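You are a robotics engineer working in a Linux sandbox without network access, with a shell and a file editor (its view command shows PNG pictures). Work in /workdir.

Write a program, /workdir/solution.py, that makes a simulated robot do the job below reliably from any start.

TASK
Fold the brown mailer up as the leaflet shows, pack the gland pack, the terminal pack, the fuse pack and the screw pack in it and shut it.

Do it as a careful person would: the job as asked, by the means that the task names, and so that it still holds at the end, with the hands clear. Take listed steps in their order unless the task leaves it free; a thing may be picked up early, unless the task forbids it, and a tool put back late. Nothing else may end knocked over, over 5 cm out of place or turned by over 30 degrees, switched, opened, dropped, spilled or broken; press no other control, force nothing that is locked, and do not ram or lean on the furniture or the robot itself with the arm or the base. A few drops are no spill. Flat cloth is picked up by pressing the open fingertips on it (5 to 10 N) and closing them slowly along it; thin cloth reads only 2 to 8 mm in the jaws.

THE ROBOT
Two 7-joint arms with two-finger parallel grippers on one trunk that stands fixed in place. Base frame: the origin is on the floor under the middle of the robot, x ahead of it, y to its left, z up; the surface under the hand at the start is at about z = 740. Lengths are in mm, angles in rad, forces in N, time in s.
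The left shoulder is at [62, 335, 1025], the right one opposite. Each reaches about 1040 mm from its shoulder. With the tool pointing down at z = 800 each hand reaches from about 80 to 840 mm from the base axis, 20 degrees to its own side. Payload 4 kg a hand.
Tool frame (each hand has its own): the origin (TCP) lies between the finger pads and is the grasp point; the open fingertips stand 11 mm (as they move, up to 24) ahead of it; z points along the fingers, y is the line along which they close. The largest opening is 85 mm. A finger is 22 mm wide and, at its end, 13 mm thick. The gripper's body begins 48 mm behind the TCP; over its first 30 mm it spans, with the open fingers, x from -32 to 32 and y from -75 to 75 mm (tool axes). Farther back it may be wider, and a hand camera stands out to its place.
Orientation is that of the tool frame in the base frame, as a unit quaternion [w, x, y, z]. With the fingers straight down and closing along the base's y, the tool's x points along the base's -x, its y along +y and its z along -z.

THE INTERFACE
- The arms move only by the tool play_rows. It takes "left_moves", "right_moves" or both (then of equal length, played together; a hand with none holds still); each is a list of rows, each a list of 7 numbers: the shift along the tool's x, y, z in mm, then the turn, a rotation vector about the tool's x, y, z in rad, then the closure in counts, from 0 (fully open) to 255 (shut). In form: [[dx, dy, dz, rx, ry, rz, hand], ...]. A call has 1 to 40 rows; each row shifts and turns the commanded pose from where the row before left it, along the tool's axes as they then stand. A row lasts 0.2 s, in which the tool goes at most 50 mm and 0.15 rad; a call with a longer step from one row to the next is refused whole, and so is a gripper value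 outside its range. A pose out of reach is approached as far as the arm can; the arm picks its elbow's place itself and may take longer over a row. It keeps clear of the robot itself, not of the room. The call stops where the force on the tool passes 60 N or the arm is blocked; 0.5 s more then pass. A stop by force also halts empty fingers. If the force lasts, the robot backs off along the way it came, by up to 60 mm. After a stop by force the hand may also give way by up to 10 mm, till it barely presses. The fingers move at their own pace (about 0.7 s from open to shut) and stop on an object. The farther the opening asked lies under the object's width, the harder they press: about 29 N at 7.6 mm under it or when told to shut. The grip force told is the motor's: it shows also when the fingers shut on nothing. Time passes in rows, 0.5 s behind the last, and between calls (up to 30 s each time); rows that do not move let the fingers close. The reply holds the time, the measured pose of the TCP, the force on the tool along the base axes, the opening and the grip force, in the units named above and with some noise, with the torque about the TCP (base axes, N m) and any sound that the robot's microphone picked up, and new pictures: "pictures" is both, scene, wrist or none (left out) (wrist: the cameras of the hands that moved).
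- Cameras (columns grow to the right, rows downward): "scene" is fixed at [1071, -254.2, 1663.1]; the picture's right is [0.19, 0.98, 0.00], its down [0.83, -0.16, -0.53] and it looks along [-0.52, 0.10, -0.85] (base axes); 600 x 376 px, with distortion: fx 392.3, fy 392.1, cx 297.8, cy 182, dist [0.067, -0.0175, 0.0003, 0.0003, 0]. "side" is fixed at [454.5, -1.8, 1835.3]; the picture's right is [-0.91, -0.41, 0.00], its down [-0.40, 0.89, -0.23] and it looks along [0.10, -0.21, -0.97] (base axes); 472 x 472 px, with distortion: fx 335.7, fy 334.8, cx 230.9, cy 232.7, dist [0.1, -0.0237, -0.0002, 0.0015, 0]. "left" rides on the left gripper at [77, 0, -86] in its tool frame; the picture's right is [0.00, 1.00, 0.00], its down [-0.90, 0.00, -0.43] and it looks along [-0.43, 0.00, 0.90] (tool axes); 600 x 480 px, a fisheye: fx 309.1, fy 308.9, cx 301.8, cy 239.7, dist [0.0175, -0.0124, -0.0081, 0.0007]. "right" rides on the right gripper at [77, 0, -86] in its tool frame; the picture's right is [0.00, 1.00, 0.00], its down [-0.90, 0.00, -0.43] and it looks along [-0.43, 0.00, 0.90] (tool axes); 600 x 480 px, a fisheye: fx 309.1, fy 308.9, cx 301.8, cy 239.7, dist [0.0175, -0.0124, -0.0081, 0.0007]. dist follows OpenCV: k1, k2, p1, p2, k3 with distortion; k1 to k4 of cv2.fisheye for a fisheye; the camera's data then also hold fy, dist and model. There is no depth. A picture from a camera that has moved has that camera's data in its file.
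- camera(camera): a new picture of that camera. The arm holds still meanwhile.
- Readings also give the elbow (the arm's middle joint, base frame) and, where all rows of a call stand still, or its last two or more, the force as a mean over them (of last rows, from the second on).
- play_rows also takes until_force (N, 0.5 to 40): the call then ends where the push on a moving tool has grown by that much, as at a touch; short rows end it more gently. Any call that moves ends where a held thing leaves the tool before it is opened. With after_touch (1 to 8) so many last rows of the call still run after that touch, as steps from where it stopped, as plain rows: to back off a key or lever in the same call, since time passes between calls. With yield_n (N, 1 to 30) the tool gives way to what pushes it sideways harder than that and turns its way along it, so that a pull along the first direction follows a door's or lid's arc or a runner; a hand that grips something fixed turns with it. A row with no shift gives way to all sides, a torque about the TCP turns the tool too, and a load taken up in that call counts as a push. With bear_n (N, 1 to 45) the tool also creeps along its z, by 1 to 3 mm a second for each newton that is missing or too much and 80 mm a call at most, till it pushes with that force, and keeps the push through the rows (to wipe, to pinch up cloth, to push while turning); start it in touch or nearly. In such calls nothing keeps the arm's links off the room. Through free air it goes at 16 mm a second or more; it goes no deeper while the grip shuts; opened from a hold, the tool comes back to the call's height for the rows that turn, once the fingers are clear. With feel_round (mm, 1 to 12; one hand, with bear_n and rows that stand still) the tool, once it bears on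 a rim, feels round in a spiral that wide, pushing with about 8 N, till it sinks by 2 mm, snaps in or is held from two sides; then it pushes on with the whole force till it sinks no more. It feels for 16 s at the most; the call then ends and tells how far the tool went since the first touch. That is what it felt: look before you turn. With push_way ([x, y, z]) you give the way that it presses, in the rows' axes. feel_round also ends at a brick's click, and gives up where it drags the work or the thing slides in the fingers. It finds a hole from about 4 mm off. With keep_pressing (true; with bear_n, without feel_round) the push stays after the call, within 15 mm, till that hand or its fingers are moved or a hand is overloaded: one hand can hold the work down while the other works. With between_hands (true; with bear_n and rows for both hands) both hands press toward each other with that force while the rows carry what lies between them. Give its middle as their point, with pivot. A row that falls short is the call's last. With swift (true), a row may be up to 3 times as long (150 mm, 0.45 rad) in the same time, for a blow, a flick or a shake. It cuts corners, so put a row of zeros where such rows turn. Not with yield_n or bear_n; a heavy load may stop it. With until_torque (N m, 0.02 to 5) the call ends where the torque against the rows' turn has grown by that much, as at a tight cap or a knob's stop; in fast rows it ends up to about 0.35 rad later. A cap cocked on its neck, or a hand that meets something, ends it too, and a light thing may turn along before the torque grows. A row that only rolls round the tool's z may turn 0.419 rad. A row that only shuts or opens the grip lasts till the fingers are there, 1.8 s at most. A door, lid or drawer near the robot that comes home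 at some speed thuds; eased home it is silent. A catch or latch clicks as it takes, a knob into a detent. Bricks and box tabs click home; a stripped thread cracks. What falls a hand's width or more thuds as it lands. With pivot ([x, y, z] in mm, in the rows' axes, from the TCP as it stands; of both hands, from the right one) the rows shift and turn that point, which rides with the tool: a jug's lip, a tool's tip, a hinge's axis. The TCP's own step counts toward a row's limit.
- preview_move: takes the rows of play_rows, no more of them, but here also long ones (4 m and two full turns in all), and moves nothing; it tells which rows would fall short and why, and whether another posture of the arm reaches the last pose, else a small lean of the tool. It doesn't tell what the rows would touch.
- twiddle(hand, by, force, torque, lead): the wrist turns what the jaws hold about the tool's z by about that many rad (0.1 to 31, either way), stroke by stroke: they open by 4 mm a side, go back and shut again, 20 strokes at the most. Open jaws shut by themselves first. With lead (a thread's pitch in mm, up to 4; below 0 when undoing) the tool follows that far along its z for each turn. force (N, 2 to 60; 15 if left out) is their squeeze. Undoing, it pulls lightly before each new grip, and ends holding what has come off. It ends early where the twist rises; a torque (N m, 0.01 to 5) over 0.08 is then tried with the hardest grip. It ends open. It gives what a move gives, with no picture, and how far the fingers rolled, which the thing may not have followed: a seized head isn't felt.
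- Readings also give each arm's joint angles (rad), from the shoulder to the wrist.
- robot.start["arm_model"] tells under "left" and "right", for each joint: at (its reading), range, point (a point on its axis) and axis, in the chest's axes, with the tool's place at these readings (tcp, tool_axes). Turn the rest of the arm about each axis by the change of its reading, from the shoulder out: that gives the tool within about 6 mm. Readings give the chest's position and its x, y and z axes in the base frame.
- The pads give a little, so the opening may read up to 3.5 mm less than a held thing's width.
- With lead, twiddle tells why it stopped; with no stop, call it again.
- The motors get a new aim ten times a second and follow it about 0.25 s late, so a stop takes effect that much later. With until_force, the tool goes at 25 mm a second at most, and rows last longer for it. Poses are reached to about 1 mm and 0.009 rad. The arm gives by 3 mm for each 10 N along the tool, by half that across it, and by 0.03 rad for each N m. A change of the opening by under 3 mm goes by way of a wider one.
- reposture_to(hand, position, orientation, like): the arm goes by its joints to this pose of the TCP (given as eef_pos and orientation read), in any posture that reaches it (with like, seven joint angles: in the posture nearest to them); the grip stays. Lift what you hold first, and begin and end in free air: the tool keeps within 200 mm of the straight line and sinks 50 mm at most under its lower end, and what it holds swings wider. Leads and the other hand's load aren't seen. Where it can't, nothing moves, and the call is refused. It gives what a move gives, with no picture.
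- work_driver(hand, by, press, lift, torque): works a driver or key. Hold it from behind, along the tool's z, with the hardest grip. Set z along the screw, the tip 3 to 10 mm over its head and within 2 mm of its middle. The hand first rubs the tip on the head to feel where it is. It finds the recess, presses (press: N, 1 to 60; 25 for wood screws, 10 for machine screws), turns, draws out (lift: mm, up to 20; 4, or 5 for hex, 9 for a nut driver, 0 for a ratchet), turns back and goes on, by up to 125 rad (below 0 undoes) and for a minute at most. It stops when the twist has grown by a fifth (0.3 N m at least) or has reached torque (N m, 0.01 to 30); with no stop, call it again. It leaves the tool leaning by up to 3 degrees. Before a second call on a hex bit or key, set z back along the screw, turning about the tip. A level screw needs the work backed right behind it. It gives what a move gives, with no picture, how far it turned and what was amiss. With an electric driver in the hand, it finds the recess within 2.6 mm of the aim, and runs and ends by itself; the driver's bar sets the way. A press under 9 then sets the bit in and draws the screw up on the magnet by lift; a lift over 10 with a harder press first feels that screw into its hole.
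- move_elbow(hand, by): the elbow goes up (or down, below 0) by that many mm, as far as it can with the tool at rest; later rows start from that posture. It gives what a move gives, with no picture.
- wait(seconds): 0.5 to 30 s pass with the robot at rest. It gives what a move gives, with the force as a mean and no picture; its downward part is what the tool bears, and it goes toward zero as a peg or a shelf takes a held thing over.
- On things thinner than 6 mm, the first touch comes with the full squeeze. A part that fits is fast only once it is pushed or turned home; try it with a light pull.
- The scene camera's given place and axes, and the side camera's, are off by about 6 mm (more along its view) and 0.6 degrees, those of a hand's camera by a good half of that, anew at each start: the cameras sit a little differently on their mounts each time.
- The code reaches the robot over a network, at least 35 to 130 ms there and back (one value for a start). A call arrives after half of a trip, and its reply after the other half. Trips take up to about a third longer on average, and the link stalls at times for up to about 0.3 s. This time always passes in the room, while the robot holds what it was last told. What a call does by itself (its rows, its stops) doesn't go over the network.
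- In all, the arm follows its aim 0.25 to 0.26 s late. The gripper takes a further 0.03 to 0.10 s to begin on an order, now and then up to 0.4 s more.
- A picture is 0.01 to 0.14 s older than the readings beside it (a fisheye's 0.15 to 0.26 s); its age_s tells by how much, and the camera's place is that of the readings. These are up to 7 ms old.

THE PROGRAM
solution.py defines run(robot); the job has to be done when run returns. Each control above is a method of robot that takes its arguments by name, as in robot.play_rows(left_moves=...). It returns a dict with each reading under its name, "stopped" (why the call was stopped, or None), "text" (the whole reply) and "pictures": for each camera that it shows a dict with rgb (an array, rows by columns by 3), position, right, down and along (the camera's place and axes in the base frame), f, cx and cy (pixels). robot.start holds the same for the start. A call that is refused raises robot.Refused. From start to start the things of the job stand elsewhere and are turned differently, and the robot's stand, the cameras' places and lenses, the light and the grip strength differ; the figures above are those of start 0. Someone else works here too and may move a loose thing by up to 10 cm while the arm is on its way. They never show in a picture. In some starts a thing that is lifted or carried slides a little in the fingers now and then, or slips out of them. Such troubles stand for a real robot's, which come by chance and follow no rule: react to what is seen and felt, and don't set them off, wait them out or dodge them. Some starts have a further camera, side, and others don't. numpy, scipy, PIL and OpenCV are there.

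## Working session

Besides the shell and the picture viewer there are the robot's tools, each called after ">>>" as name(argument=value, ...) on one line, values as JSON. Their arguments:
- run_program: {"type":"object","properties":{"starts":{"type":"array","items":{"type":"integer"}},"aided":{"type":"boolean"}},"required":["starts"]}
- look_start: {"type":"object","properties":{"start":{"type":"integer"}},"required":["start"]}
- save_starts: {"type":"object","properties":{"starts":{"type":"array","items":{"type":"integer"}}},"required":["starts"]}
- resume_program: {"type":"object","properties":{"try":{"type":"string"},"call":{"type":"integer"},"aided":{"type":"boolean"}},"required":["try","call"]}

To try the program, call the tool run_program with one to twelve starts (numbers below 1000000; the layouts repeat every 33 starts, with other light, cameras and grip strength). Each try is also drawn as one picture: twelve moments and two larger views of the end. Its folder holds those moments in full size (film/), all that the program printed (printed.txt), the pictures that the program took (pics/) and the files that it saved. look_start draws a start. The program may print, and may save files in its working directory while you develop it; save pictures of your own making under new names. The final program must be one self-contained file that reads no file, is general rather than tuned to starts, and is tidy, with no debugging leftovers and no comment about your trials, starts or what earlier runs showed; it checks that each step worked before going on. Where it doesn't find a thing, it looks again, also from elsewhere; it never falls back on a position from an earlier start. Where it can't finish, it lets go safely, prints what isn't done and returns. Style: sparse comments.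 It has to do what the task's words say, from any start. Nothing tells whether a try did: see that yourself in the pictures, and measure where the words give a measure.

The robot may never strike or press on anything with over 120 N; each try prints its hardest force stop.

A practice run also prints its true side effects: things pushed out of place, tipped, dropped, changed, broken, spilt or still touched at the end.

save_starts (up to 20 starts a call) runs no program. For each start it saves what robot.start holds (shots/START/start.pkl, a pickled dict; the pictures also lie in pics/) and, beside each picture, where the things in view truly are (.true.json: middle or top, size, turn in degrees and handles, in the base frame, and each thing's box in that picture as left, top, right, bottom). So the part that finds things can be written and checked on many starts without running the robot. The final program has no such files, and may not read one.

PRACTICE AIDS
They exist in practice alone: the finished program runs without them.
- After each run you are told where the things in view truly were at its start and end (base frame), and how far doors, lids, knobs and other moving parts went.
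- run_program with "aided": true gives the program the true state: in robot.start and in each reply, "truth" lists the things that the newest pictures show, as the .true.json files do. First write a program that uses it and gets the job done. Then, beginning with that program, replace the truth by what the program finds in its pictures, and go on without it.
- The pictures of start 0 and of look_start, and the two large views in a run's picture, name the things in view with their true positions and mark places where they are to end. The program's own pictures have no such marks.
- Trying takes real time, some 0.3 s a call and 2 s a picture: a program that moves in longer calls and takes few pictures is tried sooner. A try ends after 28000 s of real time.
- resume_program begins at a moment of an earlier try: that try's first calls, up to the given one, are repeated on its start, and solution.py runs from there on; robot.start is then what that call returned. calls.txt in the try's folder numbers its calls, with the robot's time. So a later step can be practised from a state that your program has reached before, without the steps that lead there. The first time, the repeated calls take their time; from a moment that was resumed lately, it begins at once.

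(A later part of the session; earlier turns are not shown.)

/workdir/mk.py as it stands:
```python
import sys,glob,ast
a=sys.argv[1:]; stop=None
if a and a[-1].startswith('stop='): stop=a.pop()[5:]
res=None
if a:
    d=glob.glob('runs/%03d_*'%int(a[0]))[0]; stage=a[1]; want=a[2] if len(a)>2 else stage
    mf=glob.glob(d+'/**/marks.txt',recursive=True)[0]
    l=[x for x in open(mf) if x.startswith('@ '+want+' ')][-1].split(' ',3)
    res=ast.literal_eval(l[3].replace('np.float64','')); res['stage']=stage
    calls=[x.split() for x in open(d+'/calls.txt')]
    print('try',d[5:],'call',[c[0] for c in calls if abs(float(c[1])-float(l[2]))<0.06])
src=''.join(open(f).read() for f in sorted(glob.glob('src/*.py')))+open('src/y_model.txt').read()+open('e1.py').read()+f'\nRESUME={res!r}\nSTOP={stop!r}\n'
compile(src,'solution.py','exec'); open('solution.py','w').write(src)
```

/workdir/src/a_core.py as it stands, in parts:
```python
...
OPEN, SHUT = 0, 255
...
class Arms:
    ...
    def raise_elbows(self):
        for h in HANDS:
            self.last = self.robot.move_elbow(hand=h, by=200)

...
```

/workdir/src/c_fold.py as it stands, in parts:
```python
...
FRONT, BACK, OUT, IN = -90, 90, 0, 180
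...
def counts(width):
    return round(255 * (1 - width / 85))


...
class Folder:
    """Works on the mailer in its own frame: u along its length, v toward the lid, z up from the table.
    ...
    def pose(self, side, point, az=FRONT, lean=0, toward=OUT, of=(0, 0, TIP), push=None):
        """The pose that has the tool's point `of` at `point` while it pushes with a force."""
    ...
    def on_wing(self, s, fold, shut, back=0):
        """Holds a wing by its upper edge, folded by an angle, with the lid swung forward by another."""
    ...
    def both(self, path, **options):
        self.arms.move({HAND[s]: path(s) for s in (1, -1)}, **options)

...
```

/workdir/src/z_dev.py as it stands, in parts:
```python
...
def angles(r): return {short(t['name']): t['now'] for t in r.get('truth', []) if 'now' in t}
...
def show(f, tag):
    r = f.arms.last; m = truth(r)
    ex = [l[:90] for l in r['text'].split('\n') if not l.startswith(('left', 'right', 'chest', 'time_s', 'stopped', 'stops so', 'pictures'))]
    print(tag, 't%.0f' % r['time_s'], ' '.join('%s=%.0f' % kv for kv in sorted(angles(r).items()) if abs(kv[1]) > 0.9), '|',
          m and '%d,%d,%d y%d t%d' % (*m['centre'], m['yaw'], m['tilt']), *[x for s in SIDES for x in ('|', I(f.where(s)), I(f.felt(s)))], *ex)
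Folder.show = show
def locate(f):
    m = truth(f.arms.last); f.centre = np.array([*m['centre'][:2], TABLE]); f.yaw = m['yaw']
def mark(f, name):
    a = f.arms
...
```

View /workdir/runs/051_start13/film.png

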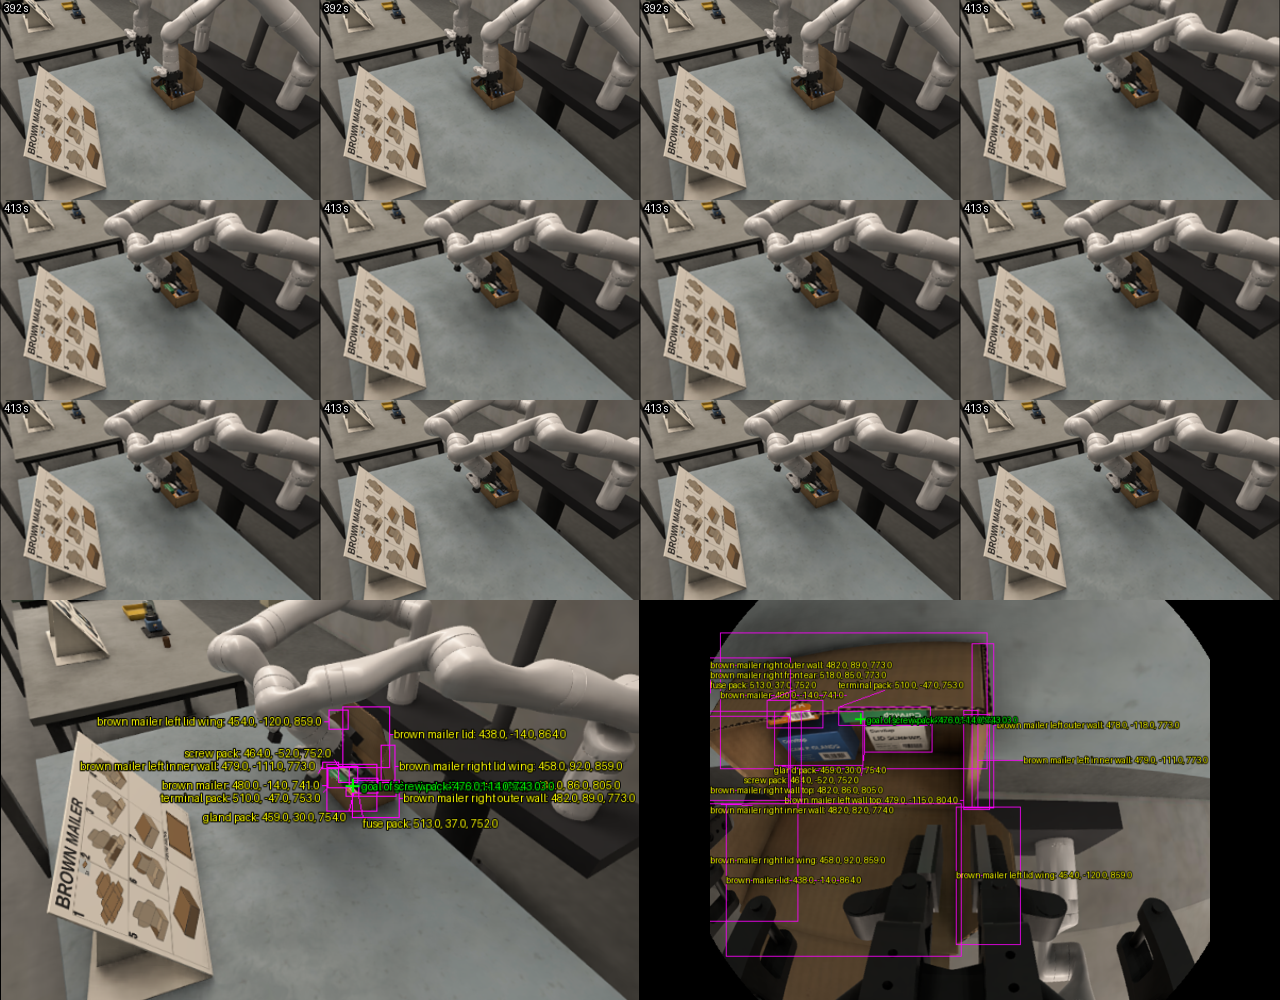

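```bash
cd /workdir && ls runs/051_start13/film; cat sheet.py
```

```text
00_392s.png
01_392s.png
02_392s.png
03_413s.png
04_413s.png
05_413s.png
06_413s.png
07_413s.png
08_413s.png
09_413s.png
10_413s.png
11_413s.png
import sys,glob
from PIL import Image
d=glob.glob('runs/%03d_*'%int(sys.argv[1]))[0]; fs=sorted(glob.glob(d+'/pics/*%s.png'%sys.argv[2]))
if len(sys.argv)>3: fs=[fs[int(i)] for i in sys.argv[3].split(',')]
n=len(fs); c=2 if n<=4 else 3; w,h=Image.open(fs[0]).size
W=Image.new('RGB',(w*min(c,n),h*((n+c-1)//c)))
for i,f in enumerate(fs): W.paste(Image.open(f),(w*(i%c),h*(i//c)))
if W.width>1400: W=W.resize((1400,W.height*1400//W.width),Image.LANCZOS)
W.save('v/a.png'); print([f.split('/')[-1] for f in fs])
```

```bash
cd /workdir && python3 - <<'E'
s=open('src/z_dev.py').read()
s=s.replace("Folder.show = show","""Folder.show = show
def peek(f, tag, cam='scene'):
    r=f.arms.robot.camera(camera=cam); print(tag, cam, ' '.join('%s=%.0f' % kv for kv in sorted(angles(r).items())))
Folder.peek = peek""")
open('src/z_dev.py','w').write(s)
E
cat > e1.py <<'E'
SIDES=(1,-1)
def wings(f):
    locate(f); f.both(lambda s:[f.pose(s,(190,0,230),az=OUT,lean=12)]); f.arms.raise_elbows(); self=f
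    self.both(lambda s: [self.on_wing(s, 0, 0, 70) + (counts(45),)])
    self.both(lambda s: [self.on_wing(s, 0, 0)], step=25)
    self.both(lambda s: [self.on_wing(s, 0, 0) + (SHUT,)], hold=4)
    self.centre[0] = 472
    self.both(lambda s: [self.on_wing(s, 0, 0)], step=12)
    self.both(lambda s: [self.on_wing(s, a, 0) for a in range(7, 96, 8)], hold=1)
def swing(f):
    self=f
    self.both(lambda s: [self.on_wing(s, 95, a) for a in np.linspace(0, 41, 9)[1:]], hold=2); self.show("swung"); f.peek('',"left"); f.peek('')
    for a in (90,86,82):
        self.both(lambda s: [self.on_wing(s, a, 41)], hold=2); self.show("a%d"%a)
    f.peek('','left')
STAGES=[('wings',wings),('swing',swing)]
E
python3 mk.py 49 wings
```

```text
try 049_start13 call ['186', '187']
```

>>> resume_program(try="049_start13", call=186, aided=true)

```text
start 13: the program ran to its end; ended at 414 s after 15 calls; force stops 0; side effects: kit box right dust is still touched; kit box left dust is still touched; picture: runs/052_start13/film.png
truly, at the start (base frame, mm): brown mailer middle [675.0, 100.0, 741.0], turned 97.0 degrees; gland pack middle [732.0, 377.0, 751.0], turned -51.0 degrees; brown mailer inside top [671.0, 100.0, 743.0], turned 97.0 degrees; terminal pack middle [564.0, -339.0, 750.0], turned 5.0 degrees; fuse pack middle [528.0, 341.0, 749.0], turned -80.0 degrees; screw pack middle [600.0, -181.0, 749.0], turned -57.0 degrees; brown mailer right inner wall middle [650.0, 303.0, 741.0], turned to 0.0 degrees (shut 90.0, open 0.0); brown mailer right back ear middle [566.0, 216.0, 741.0], turned to 0.0 degrees (shut 90.0, open 0.0); brown mailer left lid wing middle [501.0, -38.0, 741.0], turned to 0.0 degrees (shut 90.0, open 0.0); brown mailer right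 wall top middle [654.0, 269.0, 741.0], turned to 0.0 degrees (shut 90.0, open 0.0); brown mailer right lid wing middle [471.0, 191.0, 741.0], turned to 0.0 degrees (shut 90.0, open 0.0); brown mailer left back ear middle [598.0, -39.0, 741.0], turned to 0.0 degrees (shut 90.0, open 0.0); brown mailer right outer wall middle [658.0, 234.0, 741.0], turned to 0.0 degrees (shut 90.0, open 0.0); brown mailer left inner wall middle [701.0, -102.0, 741.0], turned to 0.0 degrees (shut 90.0, open 0.0); brown mailer left wall top middle [697.0, -68.0, 741.0], turned to 0.0 degrees (shut 90.0, open 0.0); brown mailer left outer wall middle [692.0, -34.0, 741.0], turned to 0.0 degrees (shut 90.0, open 0.0)
truly, at the end (base frame, mm): brown mailer middle [467.0, -14.0, 743.0], turned 89.0 degrees; gland pack middle [447.0, 31.0, 756.0], turned -89.0 degrees; brown mailer inside top [463.0, -14.0, 744.0], turned 89.0 degrees; terminal pack middle [496.0, -47.0, 754.0], turned 89.0 degrees; fuse pack middle [500.0, 38.0, 754.0], turned -90.0 degrees; screw pack middle [451.0, -52.0, 753.0], turned -90.0 degrees; brown mailer right lid wing middle [466.0, 78.0, 840.0], turned to 86.8 degrees (shut 90.0, open 0.0); brown mailer left lid wing middle [463.0, -108.0, 838.0], turned to 86.5 degrees (shut 90.0, open 0.0); brown mailer right wall top middle [469.0, 86.0, 807.0], turned to 88.5 degrees (shut 90.0, open 0.0); brown mailer left wall top middle [466.0, -115.0, 805.0], turned to 93.0 degrees (shut 90.0, open 0.0); brown mailer right front ear middle [506.0, 85.0, 775.0], turned to 89.5 degrees (shut 90.0, open 0.0); brown mailer left front ear middle [502.0, -115.0, 773.0], turned to 89.5 degrees (shut 90.0, open 0.0); brown mailer right inner wall middle [469.0, 82.0, 776.0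], turned to 90.9 degrees (shut 90.0, open 0.0); brown mailer right outer wall middle [469.0, 89.0, 775.0], turned to 89.4 degrees (shut 90.0, open 0.0); brown mailer left inner wall middle [466.0, -111.0, 774.0], turned to 86.3 degrees (shut 90.0, open 0.0); brown mailer left outer wall middle [466.0, -118.0, 774.0], turned to 89.4 degrees (shut 90.0, open 0.0)
truly, parts that move: brown mailer right inner wall turns from 90 (shut) to 0 (open) degrees: 0 at the start, 0 to 90.9 on the way, 90.9 at the end; brown mailer right back ear turns from 90 (shut) to 0 (open) degrees: 0 at the start, 0 to 89.6 on the way, 89.6 at the end; brown mailer left lid wing turns from 90 (shut) to 0 (open) degrees: 0 at the start, -0.3 to 94.2 on the way, 86.5 at the end; brown mailer right wall top turns from 90 (shut) to 0 (open) degrees: 0 at the start, 0 to 88.7 on the way, 88.5 at the end; brown mailer right lid wing turns from 90 (shut) to 0 (open) degrees: 0 at the start, -0.2 to 95 on the way, 86.8 at the end; brown mailer left back ear turns from 90 (shut) to 0 (open) degrees: 0 at the start, 0 to 0 on the way, 0 at the end; brown mailer right outer wall turns from 90 (shut) to 0 (open) degrees: 0 at the start, 0 to 89.6 on the way, 89.4 at the end; brown mailer left inner wall turns from 90 (shut) to 0 (open) degrees: 0 at the start, 0 to 86.3 on the way, 86.3 at the end
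-- wings
-- swing
swung t410 lFE=90 lIW=86 lLW=94 lOW=90 lWT=93 rFE=90 rIW=91 rLW=94 rOW=90 rWT=88 | 467,-15,742 y89 t1 | (89.0 -18.1 95.5) (-2.5 0.1 -0.8) | (88.6 -18.5 96.9) (-2.8 -0.1 2.3)
 left L=39 lFE=90 lIW=86 lLW=94 lOW=90 lWT=93 rIW=91 rLW=94 rOW=90 rWT=88
 scene L=39 lFE=90 lIW=86 lLW=94 lOW=90 lWT=93 rIW=91 rLW=94 rOW=90 rWT=88
a90 t411 lFE=90 lIW=86 lLW=89 lOW=90 lWT=93 rBE=90 rIW=91 rLW=89 rOW=90 rWT=88 | 468,-14,743 y89 t1 | (92.1 -18.8 95.9) (-1.2 1.1 -2.2) | (92.9 -18.1 96.2) (-1.3 -0.5 2.7)
a86 t412 lFE=90 lIW=86 lLW=87 lOW=90 lWT=93 rBE=90 rIW=91 rLW=87 rOW=90 rWT=88 | 468,-14,743 y89 t0 | (94.5 -18.3 95.4) (-2.9 0.9 -1.9) | (94.4 -18.5 95.7) (-2.8 -0.6 1.3)
a82 t414 lFE=90 lIW=86 lLW=86 lOW=89 lWT=93 rBE=90 rIW=91 rLW=87 rOW=89 rWT=88 | 467,-14,743 y89 t1 | (94.5 -17.4 96.1) (-7.0 0.8 -1.9) | (94.8 -17.7 96.2) (-7.7 -0.7 0.7)
 left lFE=90 lIW=86 lLW=86 lOW=89 lWT=93 rFE=90 rIW=91 rLW=87 rOW=89 rWT=88
```

```bash
cd /workdir; ls; wc -l src/* *.py
```

```text
cam.py
e1.py
e_main.py
fitc.py
geo.py
kin.py
lib.py
lib0.py
mk.py
pics
runs
sheet.py
shots
solution.py
src
start0
t2.py
t3.py
t4.py
t5.py
t6.py
tr.py
v
  125 src/a_core.py
  267 src/c_fold.py
   46 src/d_pack.py
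    1 src/y_model.txt
   42 src/z_dev.py
   30 cam.py
   16 e1.py
   20 e_main.py
   18 fitc.py
   64 geo.py
   39 kin.py
   75 lib.py
   29 lib0.py
   13 mk.py
    9 sheet.py
  500 solution.py
   15 t2.py
    6 t3.py
   17 t4.py
    4 t5.py
    9 t6.py
   15 tr.py
 1360 total
```

```bash
cd /workdir; cat src/a_core.py src/c_fold.py
```

```text
import re

import cv2
import numpy as np
from scipy.spatial.transform import Rotation

HANDS = ("left", "right")
TABLE = 740.0
OPEN, SHUT = 0, 255


class Trouble(Exception):
    pass


def cs(deg):
    return np.cos(np.radians(deg)), np.sin(np.radians(deg))


def wrap(deg, period=360):
    return (deg + period / 2) % period - period / 2


def rot(axis, deg):
    return Rotation.from_rotvec(np.array(axis, float) * np.radians(deg)).as_matrix()


def rz(deg):
    return rot([0, 0, 1], deg)


def tool(az, lean=0, toward=0):
    """Fingers down with the camera at azimuth az, then the body leaned toward an azimuth."""
    c, s = cs(toward)
    return rot([-s, c, 0], lean) @ rz(az) @ np.diag([1.0, -1, -1])


class Arms:
    """Moves the hands through poses in the base frame and keeps track of what they were told."""

    def __init__(self, robot):
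        self.robot, self.last = robot, robot.start
        self.model = robot.start.get("arm_model")
        self.aim = {h: self.pose(h) for h in HANDS}
        self.grip = {h: OPEN for h in HANDS}

    def pose(self, hand):
        w, x, y, z = self.last[hand + "_orientation"]
        return np.array(self.last[hand + "_eef_pos"], float), Rotation.from_quat([x, y, z, w]).as_matrix()

    def force(self, hand):
        return np.array(self.last.get(hand + "_mean force", self.last[hand + "_contact_force"]), float)

    def opening(self, hand):
        return self.last[hand + "_opening"]

    def move(self, paths, step=45, turn=0.145, hold=0, carrying=False, **options):
        """paths: for each hand a list of (position, rotation[, grip]); the hands keep in step."""
        now = {h: (*self.aim[h], self.grip[h]) for h in paths}
        plan = []
        for i in range(max(map(len, paths.values()))):
            legs, count = {}, 1
            for h, path in paths.items():
                p, R, *grip = path[min(i, len(path) - 1)]
                shift, spin = p - now[h][0], Rotation.from_matrix(now[h][1].T @ R).as_rotvec()
                legs[h] = shift, spin, int(grip[0]) if grip else now[h][2]
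                count = max(count, np.linalg.norm(shift) / step, np.linalg.norm(spin) / turn)
            count = int(np.ceil(count))
            for _ in range(count):
                now = {h: (now[h][0] + shift / count, now[h][1] @ Rotation.from_rotvec(spin / count).as_matrix(), grip)
                       for h, (shift, spin, grip) in legs.items()}
                plan.append(now)
        plan += [now] * hold
        while plan:
            part, plan = plan[:40], plan[40:]
            self.last = self.robot.play_rows(**{h + "_moves": self.rows(h, part) for h in paths}, **options)
            stopped, meant = self.last["stopped"], dict(self.aim)
            done = min(len(part), int(re.search(r"row (\d+)|$", stopped).group(1) or 1)) if stopped else len(part)
            for h, (p, R, grip) in part[done - 1].items():
                self.aim[h], self.grip[h] = (p, R), grip
            if stopped:
                self.aim = {h: self.pose(h) for h in HANDS}
                if carrying or "left the tool" not in stopped:
                    raise Trouble(stopped)
                rest = part[done - 1:] + plan
                return self.move({h: [row[h] for row in rest] if h in paths else [meant[h]] for h in HANDS}, 49, 0.149, **options)
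            for h in paths:
                (p, R), (want_p, want_R), load = self.pose(h), self.aim[h], np.linalg.norm(self.force(h))
                miss, twist = np.linalg.norm(p - want_p), np.degrees(Rotation.from_matrix(R.T @ want_R).magnitude())
                if miss > 15 + 0.9 * load or twist > 4 + 0.3 * load:
                    self.aim.update({h: self.pose(h) for h in paths})
                    raise Trouble(f"the {h} hand fell short by {miss:.0f} mm and {twist:.0f} degrees")
                if load < 1.5 and not plan:
                    self.aim[h] = p, R

    def rows(self, hand, plan):
        rows, (p, R) = [], self.aim[hand]
        for next_p, next_R, grip in (row[hand] for row in plan):
            rows.append([*map(float, R.T @ (next_p - p)), *map(float, Rotation.from_matrix(R.T @ next_R).as_rotvec()), grip])
            p, R = next_p, next_R
        return rows

    def go(self, hand, *path, **options):
        self.move({hand: list(path)}, **options)

    def wait(self, seconds):
        self.last = self.robot.wait(seconds=seconds)

    def raise_elbows(self):
        for h in HANDS:
            self.last = self.robot.move_elbow(hand=h, by=200)

    def give(self, hand, force, R):
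        """How far the hand yields to a force on it."""
        m = self.model[hand]
        frame, origin, points, axes = np.eye(3), np.zeros(3), [], []
        turns = np.array(self.last[hand + "_joint angles"]) - m["at"]
        for point, axis, q in zip(np.array(m["point"]), np.array(m["axis"]), turns):
            points.append(frame @ point + origin)
            axes.append(frame @ axis)
            step = Rotation.from_rotvec(axis * q).as_matrix()
            origin, frame = origin + frame @ (point - step @ point), frame @ step
        J = np.cross(axes, frame @ m["tcp"] + origin - points)
        soft = np.array([0.67] * 4 + [2.85] * 3) * 1e-6
        return J.T @ (soft * (J @ force)) + 0.14 * force + 0.24 * R[:, 2] * (R[:, 2] @ force)


HAND = {1: "left", -1: "right"}
FRONT, BACK, OUT, IN = -90, 90, 0, 180
TIP, OPEN_TIP = 24.0, 11.0


def counts(width):
    return round(255 * (1 - width / 85))


def tip(width):
    return TIP - (TIP - OPEN_TIP) * (width / 85) ** 2.3


class Folder:
    """Works on the mailer in its own frame: u along its length, v toward the lid, z up from the table.
    Side +1 is the left hand's; places and azimuths are written for it and mirrored for side -1."""

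    def __init__(self, arms):
        self.arms = arms
        self.centre, self.yaw = np.array([510.0, 0, TABLE]), 90.0

    def pose(self, side, point, az=FRONT, lean=0, toward=OUT, of=(0, 0, TIP), push=None):
        """The pose that has the tool's point `of` at `point` while it pushes with a force."""
        Q, mirror = rz(self.yaw), np.array([side, 1.0, 1])
        if side < 0:
            az, toward = 180 - az, 180 - toward
        R = Q @ tool(az, lean, toward)
        p = self.centre + Q @ (mirror * point) - R @ (np.array([1.0, side, 1]) * of)
        if push is not None:
            p = p + self.arms.give(HAND[side], Q @ (mirror * push), R)
        return p, R

    def felt(self, side):
        return np.array([side, 1.0, 1]) * (rz(self.yaw).T @ self.arms.force(HAND[side]))

    def where(self, side, of=(0, 0, TIP)):
        p, R = self.arms.pose(HAND[side])
        return np.array([side, 1.0, 1]) * (rz(self.yaw).T @ (p + R @ (np.array([1.0, side, 1]) * of) - self.centre))

    def go(self, side, *path, **options):
        self.arms.move({HAND[side]: list(path)}, **options)

    def press(self, side, u, v, force, **how):
        self.go(side, self.pose(side, (u, v, 8), **how))
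        self.go(side, self.pose(side, (u, v, 3), push=(0, 0, -force), **how), step=8, hold=2)

    def unpress(self, side, u, v, height, **how):
        self.go(side, self.pose(side, (u, v, 5), **how), self.pose(side, (u, v, height), **how))

    def feel(self, side, point, way, force, **how):
        """Pushes on an edge expected at a point, and tells how much farther along the way it lies."""
        point, way, beyond = np.array(point, float), np.array(way, float), 0.0
        while beyond < 9:
            self.go(side, self.pose(side, point + beyond * way, push=force * way, **how), step=4, hold=1)
            if -self.felt(side) @ way > 0.55 * force:
                return (self.where(side, how["of"]) - point) @ way
            beyond += 0.35 * force
        raise Trouble("an edge of the mailer isn't where it was seen")

    def front_wall(self, top):
        s, toe, u = 1, (-11, 0, TIP), 28
        hold = dict(lean=28, of=(0, 6.3, TIP))

        def edge(a, u, drop, force=0, lean=0):
            c, n = cs(a)
            return self.pose(s, (u, -64 - 63.2 * c - 1.5 * n, 1.5 + 63.2 * n - 1.5 * c - drop), lean=lean, of=toe,
                             push=(0, force * c, force * (0.25 * c - n) * (a > 0)))

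        def face(a, u, lean):
            c, n = cs(a)
            return self.pose(s, (u, -64 - 48 * c - 1.5 * n, 1.5 + 48 * n - 1.5 * c), lean=lean, of=toe)

        self.arms.move({HAND[-s]: [self.pose(-s, (25, 32, 40), **hold) + (SHUT,)],
                        HAND[s]: [self.pose(s, (u, -135, 40), of=toe) + (SHUT,)]})
        self.press(-s, 25, 32, 35, **hold)
        self.go(s, self.pose(s, (u, -132, 6), of=toe), self.pose(s, (u, -131, -1), of=toe), step=20)
        self.go(s, edge(0, u, 1.5, 14), step=4); self.show("push")
        self.go(s, *[edge(a, u, 1.5, 14) for a in (3, 6, 9, 13, 17, 21, 25, 29)]); self.show("lift1")
        self.go(s, edge(27, u, 1.5, 2), self.pose(s, (u, -133, 24), of=toe), self.pose(s, (u, -131, 0), of=toe), step=20); self.show("rel")
        self.go(s, edge(0, u, 1.5, 12), step=4)
        self.go(s, *[edge(a, u, d, f) for a, d, f in ((9, 7, 12), (15, 7, 12), (21, 7, 12), (28, 7, 12), (35, 7, 12), (42, 7, 11), (48, 10, 7), (55, 12, 4))]); self.show("lift2")
        self.go(s, edge(62, 40, 12, 3), edge(70, 55, 12, 3), edge(80, 70, 12, 3), face(90, 75, 0), *[face(a, 75, min(12, (a - 90) / 3)) for a in range(100, top + 1, 10)], hold=2); self.show("top")
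        self.arms.wait(5)
        self.go(s, *[face(a, 75, 12) for a in range(top - 15, 60, -15)], self.pose(s, (75, -110, 90), lean=12, of=toe)); self.show("away")
        self.unpress(-s, 25, 32, 110, **hold)

    def hold_flap(self, side):
        how = dict(az=OUT, lean=20, of=(11, 0, OPEN_TIP))
        self.go(side, self.pose(side, (215, 0, 100), **how) + (OPEN,))
        self.press(side, 215, 0, 32, **how)

    def free_flap(self, side):
        self.unpress(side, 215, 0, 100, az=OUT, lean=20, of=(11, 0, OPEN_TIP))

    def back_wall(self, top):
        s, toe, u = 1, (11, 0, TIP), -40

        def edge(a, force):
            c, n = cs(a)
            return self.pose(s, (u, 64 + 243 * c + 1.5 * n, 243 * n - 18), of=toe, push=(0, -force * c, -force * n))

        def face(a, r=215):
            c, n = cs(a)
            return self.pose(s, (u, 64 + r * c + 1.5 * n, 1.5 + r * n - 1.5 * c), of=toe)

        self.hold_flap(-s)
        self.go(s, self.pose(s, (60, 0, 110), of=toe), self.pose(s, (u, 314, 60), of=toe))
        self.go(s, self.pose(s, (u, 314, -18), of=toe), step=25)
        self.go(s, edge(0, 6), step=4); self.show("push")
        self.go(s, *[edge(a, 6) for a in range(3, 16, 3)]); self.show("15")
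        self.go(s, *[edge(a, 6 if a < 35 else 3) for a in range(20, 46, 5)])
        self.go(s, *[edge(a, 0) for a in range(50, 81, 6)], face(90))
        self.go(s, *[face(a) for a in range(96, 133, 6)], face(134, 170), face(131, 110), face(127, 60), face(127, 48), *[face(a, 48) for a in range(135, top + 1, 5)], hold=2); self.show("top")
        self.arms.wait(15); self.show("dwell")
        self.go(s, face(140, 48), face(125, 48), face(124, 110), face(124, 215), *[face(a) for a in range(116, 89, -8)], edge(80, 0), edge(70, 0), self.pose(s, (210, 170, 215))); self.show("away")

    def at_ear(self, s, end, a, z=None, out=0):
        """The fingertip low on an ear's outer face, with the hand leaned away from it."""
        c, n = cs(a)
        az, tilt = FRONT, 26 * np.array([n, end * c])
        z = z or np.interp(a, (10, 40), (15, 24 if end < 0 else 16))
        if end > 0:
            az = np.interp(a, (0, 80), (OUT, FRONT))
            tilt = tilt * 0.65 + [np.interp(a, (-30, 20, 120), (48, 33, 0)), np.interp(a, (20, 70, 150), (0, -12, 0))]
        else:
            tilt[1] = min(tilt[1], 6)
        off = 1.5 + 10 * np.abs(cs(az + end * a)).sum()
        point = 100 + (45 + out) * c + off * n, end * (64.5 - (45 + out) * n + off * c), z
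        return self.pose(s, point, az=az, lean=np.hypot(*tilt), toward=np.degrees(np.arctan2(tilt[1], tilt[0])))

    def ears(self, s, top):
        def fold(end, first):
            self.go(s, *[self.at_ear(s, end, a) for a in range(first, top + 1, 10)])
            self.arms.wait(6); self.show("ear")
            self.go(s, self.at_ear(s, end, 145), self.at_ear(s, end, 130), self.at_ear(s, end, 125, out=35), self.at_ear(s, end, 125, 85, out=35))

        self.go(s, self.pose(s, (215, 130, 130), az=OUT, lean=35) + (SHUT,), self.pose(s, (170, 120, 40), az=OUT, lean=35))
        fold(1, -30); self.show("back ear")
        self.go(s, self.pose(s, (150, -40, 90), lean=15), self.at_ear(s, -1, -40, 80))
        fold(-1, -40); self.show("ears")

    def behind_wing(self, s, u, v, z=135):
        return self.pose(s, (u, v, z), az=OUT, lean=45) + (SHUT,)

    def prop_back(self, s):
        """Pushes the back wall upright by the lid's wing."""
        self.go(s, self.behind_wing(s, 190, 0, 120), self.behind_wing(s, 190, 128), self.behind_wing(s, 136, 128))
        self.go(s, self.behind_wing(s, 136, 66), step=12, hold=3); self.show("nudge")

    def free_back(self, s):
        self.go(s, self.behind_wing(s, 136, 100), self.behind_wing(s, 200, 100), step=20); self.show("nudged")

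    def on_front(self, s, z=32, force=0):
        """Astride the front wall, which then leans out by three degrees."""
        return self.pose(s, (42, -62.5 - 1.5 - 0.052 * z, z), az=OUT, lean=20.2, toward=-8.5, push=(0, 0, -force))

    def hold_front(self, s):
        self.go(s, self.on_front(s, 95) + (counts(45),))
        self.go(s, self.on_front(s), step=25)
        self.go(s, self.on_front(s) + (SHUT,), hold=4)
        self.go(s, self.on_front(s, force=12), step=3); self.show("pinch")

    def free_front(self, s):
        self.go(s, self.on_front(s))
        self.go(s, self.on_front(s) + (counts(35),), hold=2)
        self.go(s, self.on_front(s, 95))

    def astride(self, s, u, z, width, lean=0, v=0, force=0):
        """The inner fingertip at u, the outer one beyond the side wall."""
        return self.pose(s, (u, v, z), lean=lean, toward=FRONT, of=(0, width / 2, tip(width)), push=(0, 0, -force)) + (counts(width),)

    def tipped(self, s, deg):
        """The hand on the front wall, with the mailer tipped about the foot of this hand's side wall."""
        (p, R), Q = self.on_front(s), rz(self.yaw)
        turn, pivot = rot(s * Q[:, 1], deg), self.centre + s * 103.2 * Q[:, 0]
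        return pivot + turn @ (p - pivot), turn @ R

    def side_wall(self, s):
        gap = 54

        def under(a, back=0):
            """The fingers' side touches the flap's edge, 20 mm from their tip."""
            c, n = cs(a)
            az, width = np.interp(a, (54, 86), (OUT, FRONT)), np.interp(a, (78, 94), (0, gap))
            off = np.abs(cs(az)) @ (11, 11) + width / 2
            lean, overlap = np.interp(a, (14, 54), (45, 0)), np.interp(a, (54, 94), (20, 26))
            p, R = self.pose(s, (104.7 + 130 * c + off * cs(lean)[0] + back, 0, 130 * n - off * cs(lean)[1]), az=az, lean=lean, of=(0, 0, tip(width) - overlap))
            return p, R, counts(width)

        def over(b):
            c, n = cs(b)
            r = np.interp(b, (10, 90), (39, 36))
            return self.astride(s, 103.2 - r * n + 7 * c, 65 + r * c + 1.5 * n, gap)

        self.go(s, self.pose(s, (290, 0, 80), az=OUT, lean=45) + (SHUT,), under(14, 22))
        self.go(-s, self.tipped(-s, 4), self.tipped(-s, 8), turn=0.04); self.show("tipped")
        self.go(s, under(14), step=20)
        self.go(-s, self.tipped(-s, 4), self.on_front(-s), self.on_front(-s, force=12), turn=0.04); self.show("under")
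        self.go(s, *[under(a) for a in range(18, 55, 4)]); self.show("54")
        self.go(s, *[under(a) for a in range(58, 95, 4)]); self.show("94")
        self.go(s, *[over(b) for b in range(15, 46, 10)]); self.show("45")
        self.go(s, *[over(b) for b in range(60, 91, 15)]); self.show("90")

    def lock_side(self, s):
        self.go(s, *[self.astride(s, *at) for at in ((60, 60, 54), (64, 50, 50), (69, 40, 44), (71, 28, 39), (71, 18, 38), (71, 9, 38))], step=8); self.show("down")
        self.go(s, *[self.astride(s, *at) for at in ((77, 9, 30), (83, 10, 23), (88, 11, 17), (92, 12, 12), (94, 13, 8))], hold=2); self.show("closed %.1f" % self.arms.opening(HAND[s]))
        self.go(s, self.astride(s, 95.7, 13, 9)[:2] + (SHUT,), hold=2); self.show("shut %.1f" % self.arms.opening(HAND[s]))
        self.go(s, self.astride(s, 95.7, 12, 9, force=14)[:2] + (SHUT,), step=3, hold=1); self.show("push %.1f" % self.arms.opening(HAND[s]))
        self.go(s, self.astride(s, 89, 8, 22), hold=3); self.show("open")
        self.go(s, self.astride(s, 89, 85, 22))
        self.go(s, self.pose(s, (99, 0, 85)) + (SHUT,), self.pose(s, (99, 0, 71)), step=8)
        self.go(s, self.pose(s, (99, 0, 66), push=(0, 0, -32)), step=4, hold=2); self.show("pressed")
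        self.go(s, self.pose(s, (99, 0, 100))); self.show("off")

    def on_wing(self, s, fold, shut, back=0):
        """Holds a wing by its upper edge, folded by an angle, with the lid swung forward by another."""
        turn = rot([1, 0, 0], shut) @ rz(-fold)
        hinge = np.array([92, 66, 64.3])
        R = turn @ tool(OUT)
        p = hinge + turn @ (44, 0, 78) - (TIP + back) * R[:, 2]
        Q, mirror = rz(self.yaw), np.diag([s, 1.0, 1])
        return self.centre + Q @ mirror @ p, Q @ mirror @ R @ np.diag([1.0, s, 1])

    def both(self, path, **options):
        self.arms.move({HAND[s]: path(s) for s in (1, -1)}, **options)

    def wings(self, last=41):
        self.both(lambda s: [self.on_wing(s, 0, 0, 70) + (counts(45),)])
        self.both(lambda s: [self.on_wing(s, 0, 0)], step=25)
        self.both(lambda s: [self.on_wing(s, 0, 0) + (SHUT,)], hold=4); self.show("grip")
        self.centre[0] = 472
        self.both(lambda s: [self.on_wing(s, 0, 0)], step=12); self.show("drawn")
        self.both(lambda s: [self.on_wing(s, a, 0) for a in range(7, 96, 8)], hold=1); self.show("folded")
        self.both(lambda s: [self.on_wing(s, 95, a) for a in np.linspace(0, last, 9)[1:]], hold=8); self.show("swung")
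        self.both(lambda s: [self.on_wing(s, 92, last) + (counts(14),)], hold=3); self.show("let go")
        self.both(lambda s: [self.on_wing(s, 92, last, 45)], step=20); self.show("out")

    def on_side(self, s, z=66, force=0):
        return self.pose(s, (107, 0, z - 1), az=OUT, lean=25, of=(0, 0, OPEN_TIP), push=(0, 0, -force)) + (OPEN,)

    def tuck(self, s):
        def at(v, z, lean):
            return self.pose(s, (10, v, z), az=OUT, lean=np.hypot(lean, 8), toward=-np.degrees(np.arctan2(lean, 8)), of=(0, 42.5, OPEN_TIP)) + (OPEN,)

        def on_tuck(shut, fold, lean=35):
            (c, n), (c2, n2) = cs(shut), cs(shut + fold)
            lift = np.interp(shut + fold, (90, 150), (5, 1.5))
            return at(66 - 124.7 * n - 45 * n2 + lift * c2, 64.3 + 124.7 * c + 45 * c2 + lift * n2, lean)

        self.arms.move({HAND[-s]: [self.pose(-s, (200, -90, 130), az=-45, lean=25) + (OPEN,), self.on_side(-s, 110), self.on_side(-s, 72)],
                        HAND[s]: [self.pose(s, (150, -110, 170), az=-45, lean=25), self.pose(s, (130, -30, 260), az=OUT, lean=25, toward=FRONT), on_tuck(25, 0)]})
        self.go(-s, self.on_side(-s, force=22), step=5, hold=1); self.show("held")
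        self.go(s, *[on_tuck(a, 0) for a in range(31, 88, 7)]); self.show("down")
        self.go(s, *[on_tuck(*a) for a in ((87, 10), (87, 20), (86, 32), (84, 45))]); self.show("45")
        self.go(s, *[on_tuck(*a) for a in ((81, 55), (77, 66), (73, 76))]); self.show("76")
        self.go(s, *[on_tuck(*a) for a in ((68, 83), (63, 88), (58, 93))]); self.show("93")
        self.go(s, *[on_tuck(*a) for a in ((56, 100, 32), (56, 107, 28), (57, 112, 24))]); self.show("112")
        self.go(s, at(-55, 80, 21), at(-56, 73, 18), at(-57, 71, 14), at(-59, 71, 9), hold=1); self.show("in")
        self.go(s, at(-66, 70, 4), at(-72, 69, 0), hold=1); self.show("in2")
        self.go(s, at(-72, 100, 0)); self.show("off")
        self.go(s, at(-48, 100, 0))
        self.go(s, at(-48, 70, 0), step=12)
        self.go(s, at(-48, 58, 0), step=4, hold=2); self.show("pressed")
        self.go(s, at(-48, 110, 0)); self.show("off")
        self.go(-s, self.on_side(-s), self.on_side(-s, 110)); self.arms.wait(10); self.show("end")
```

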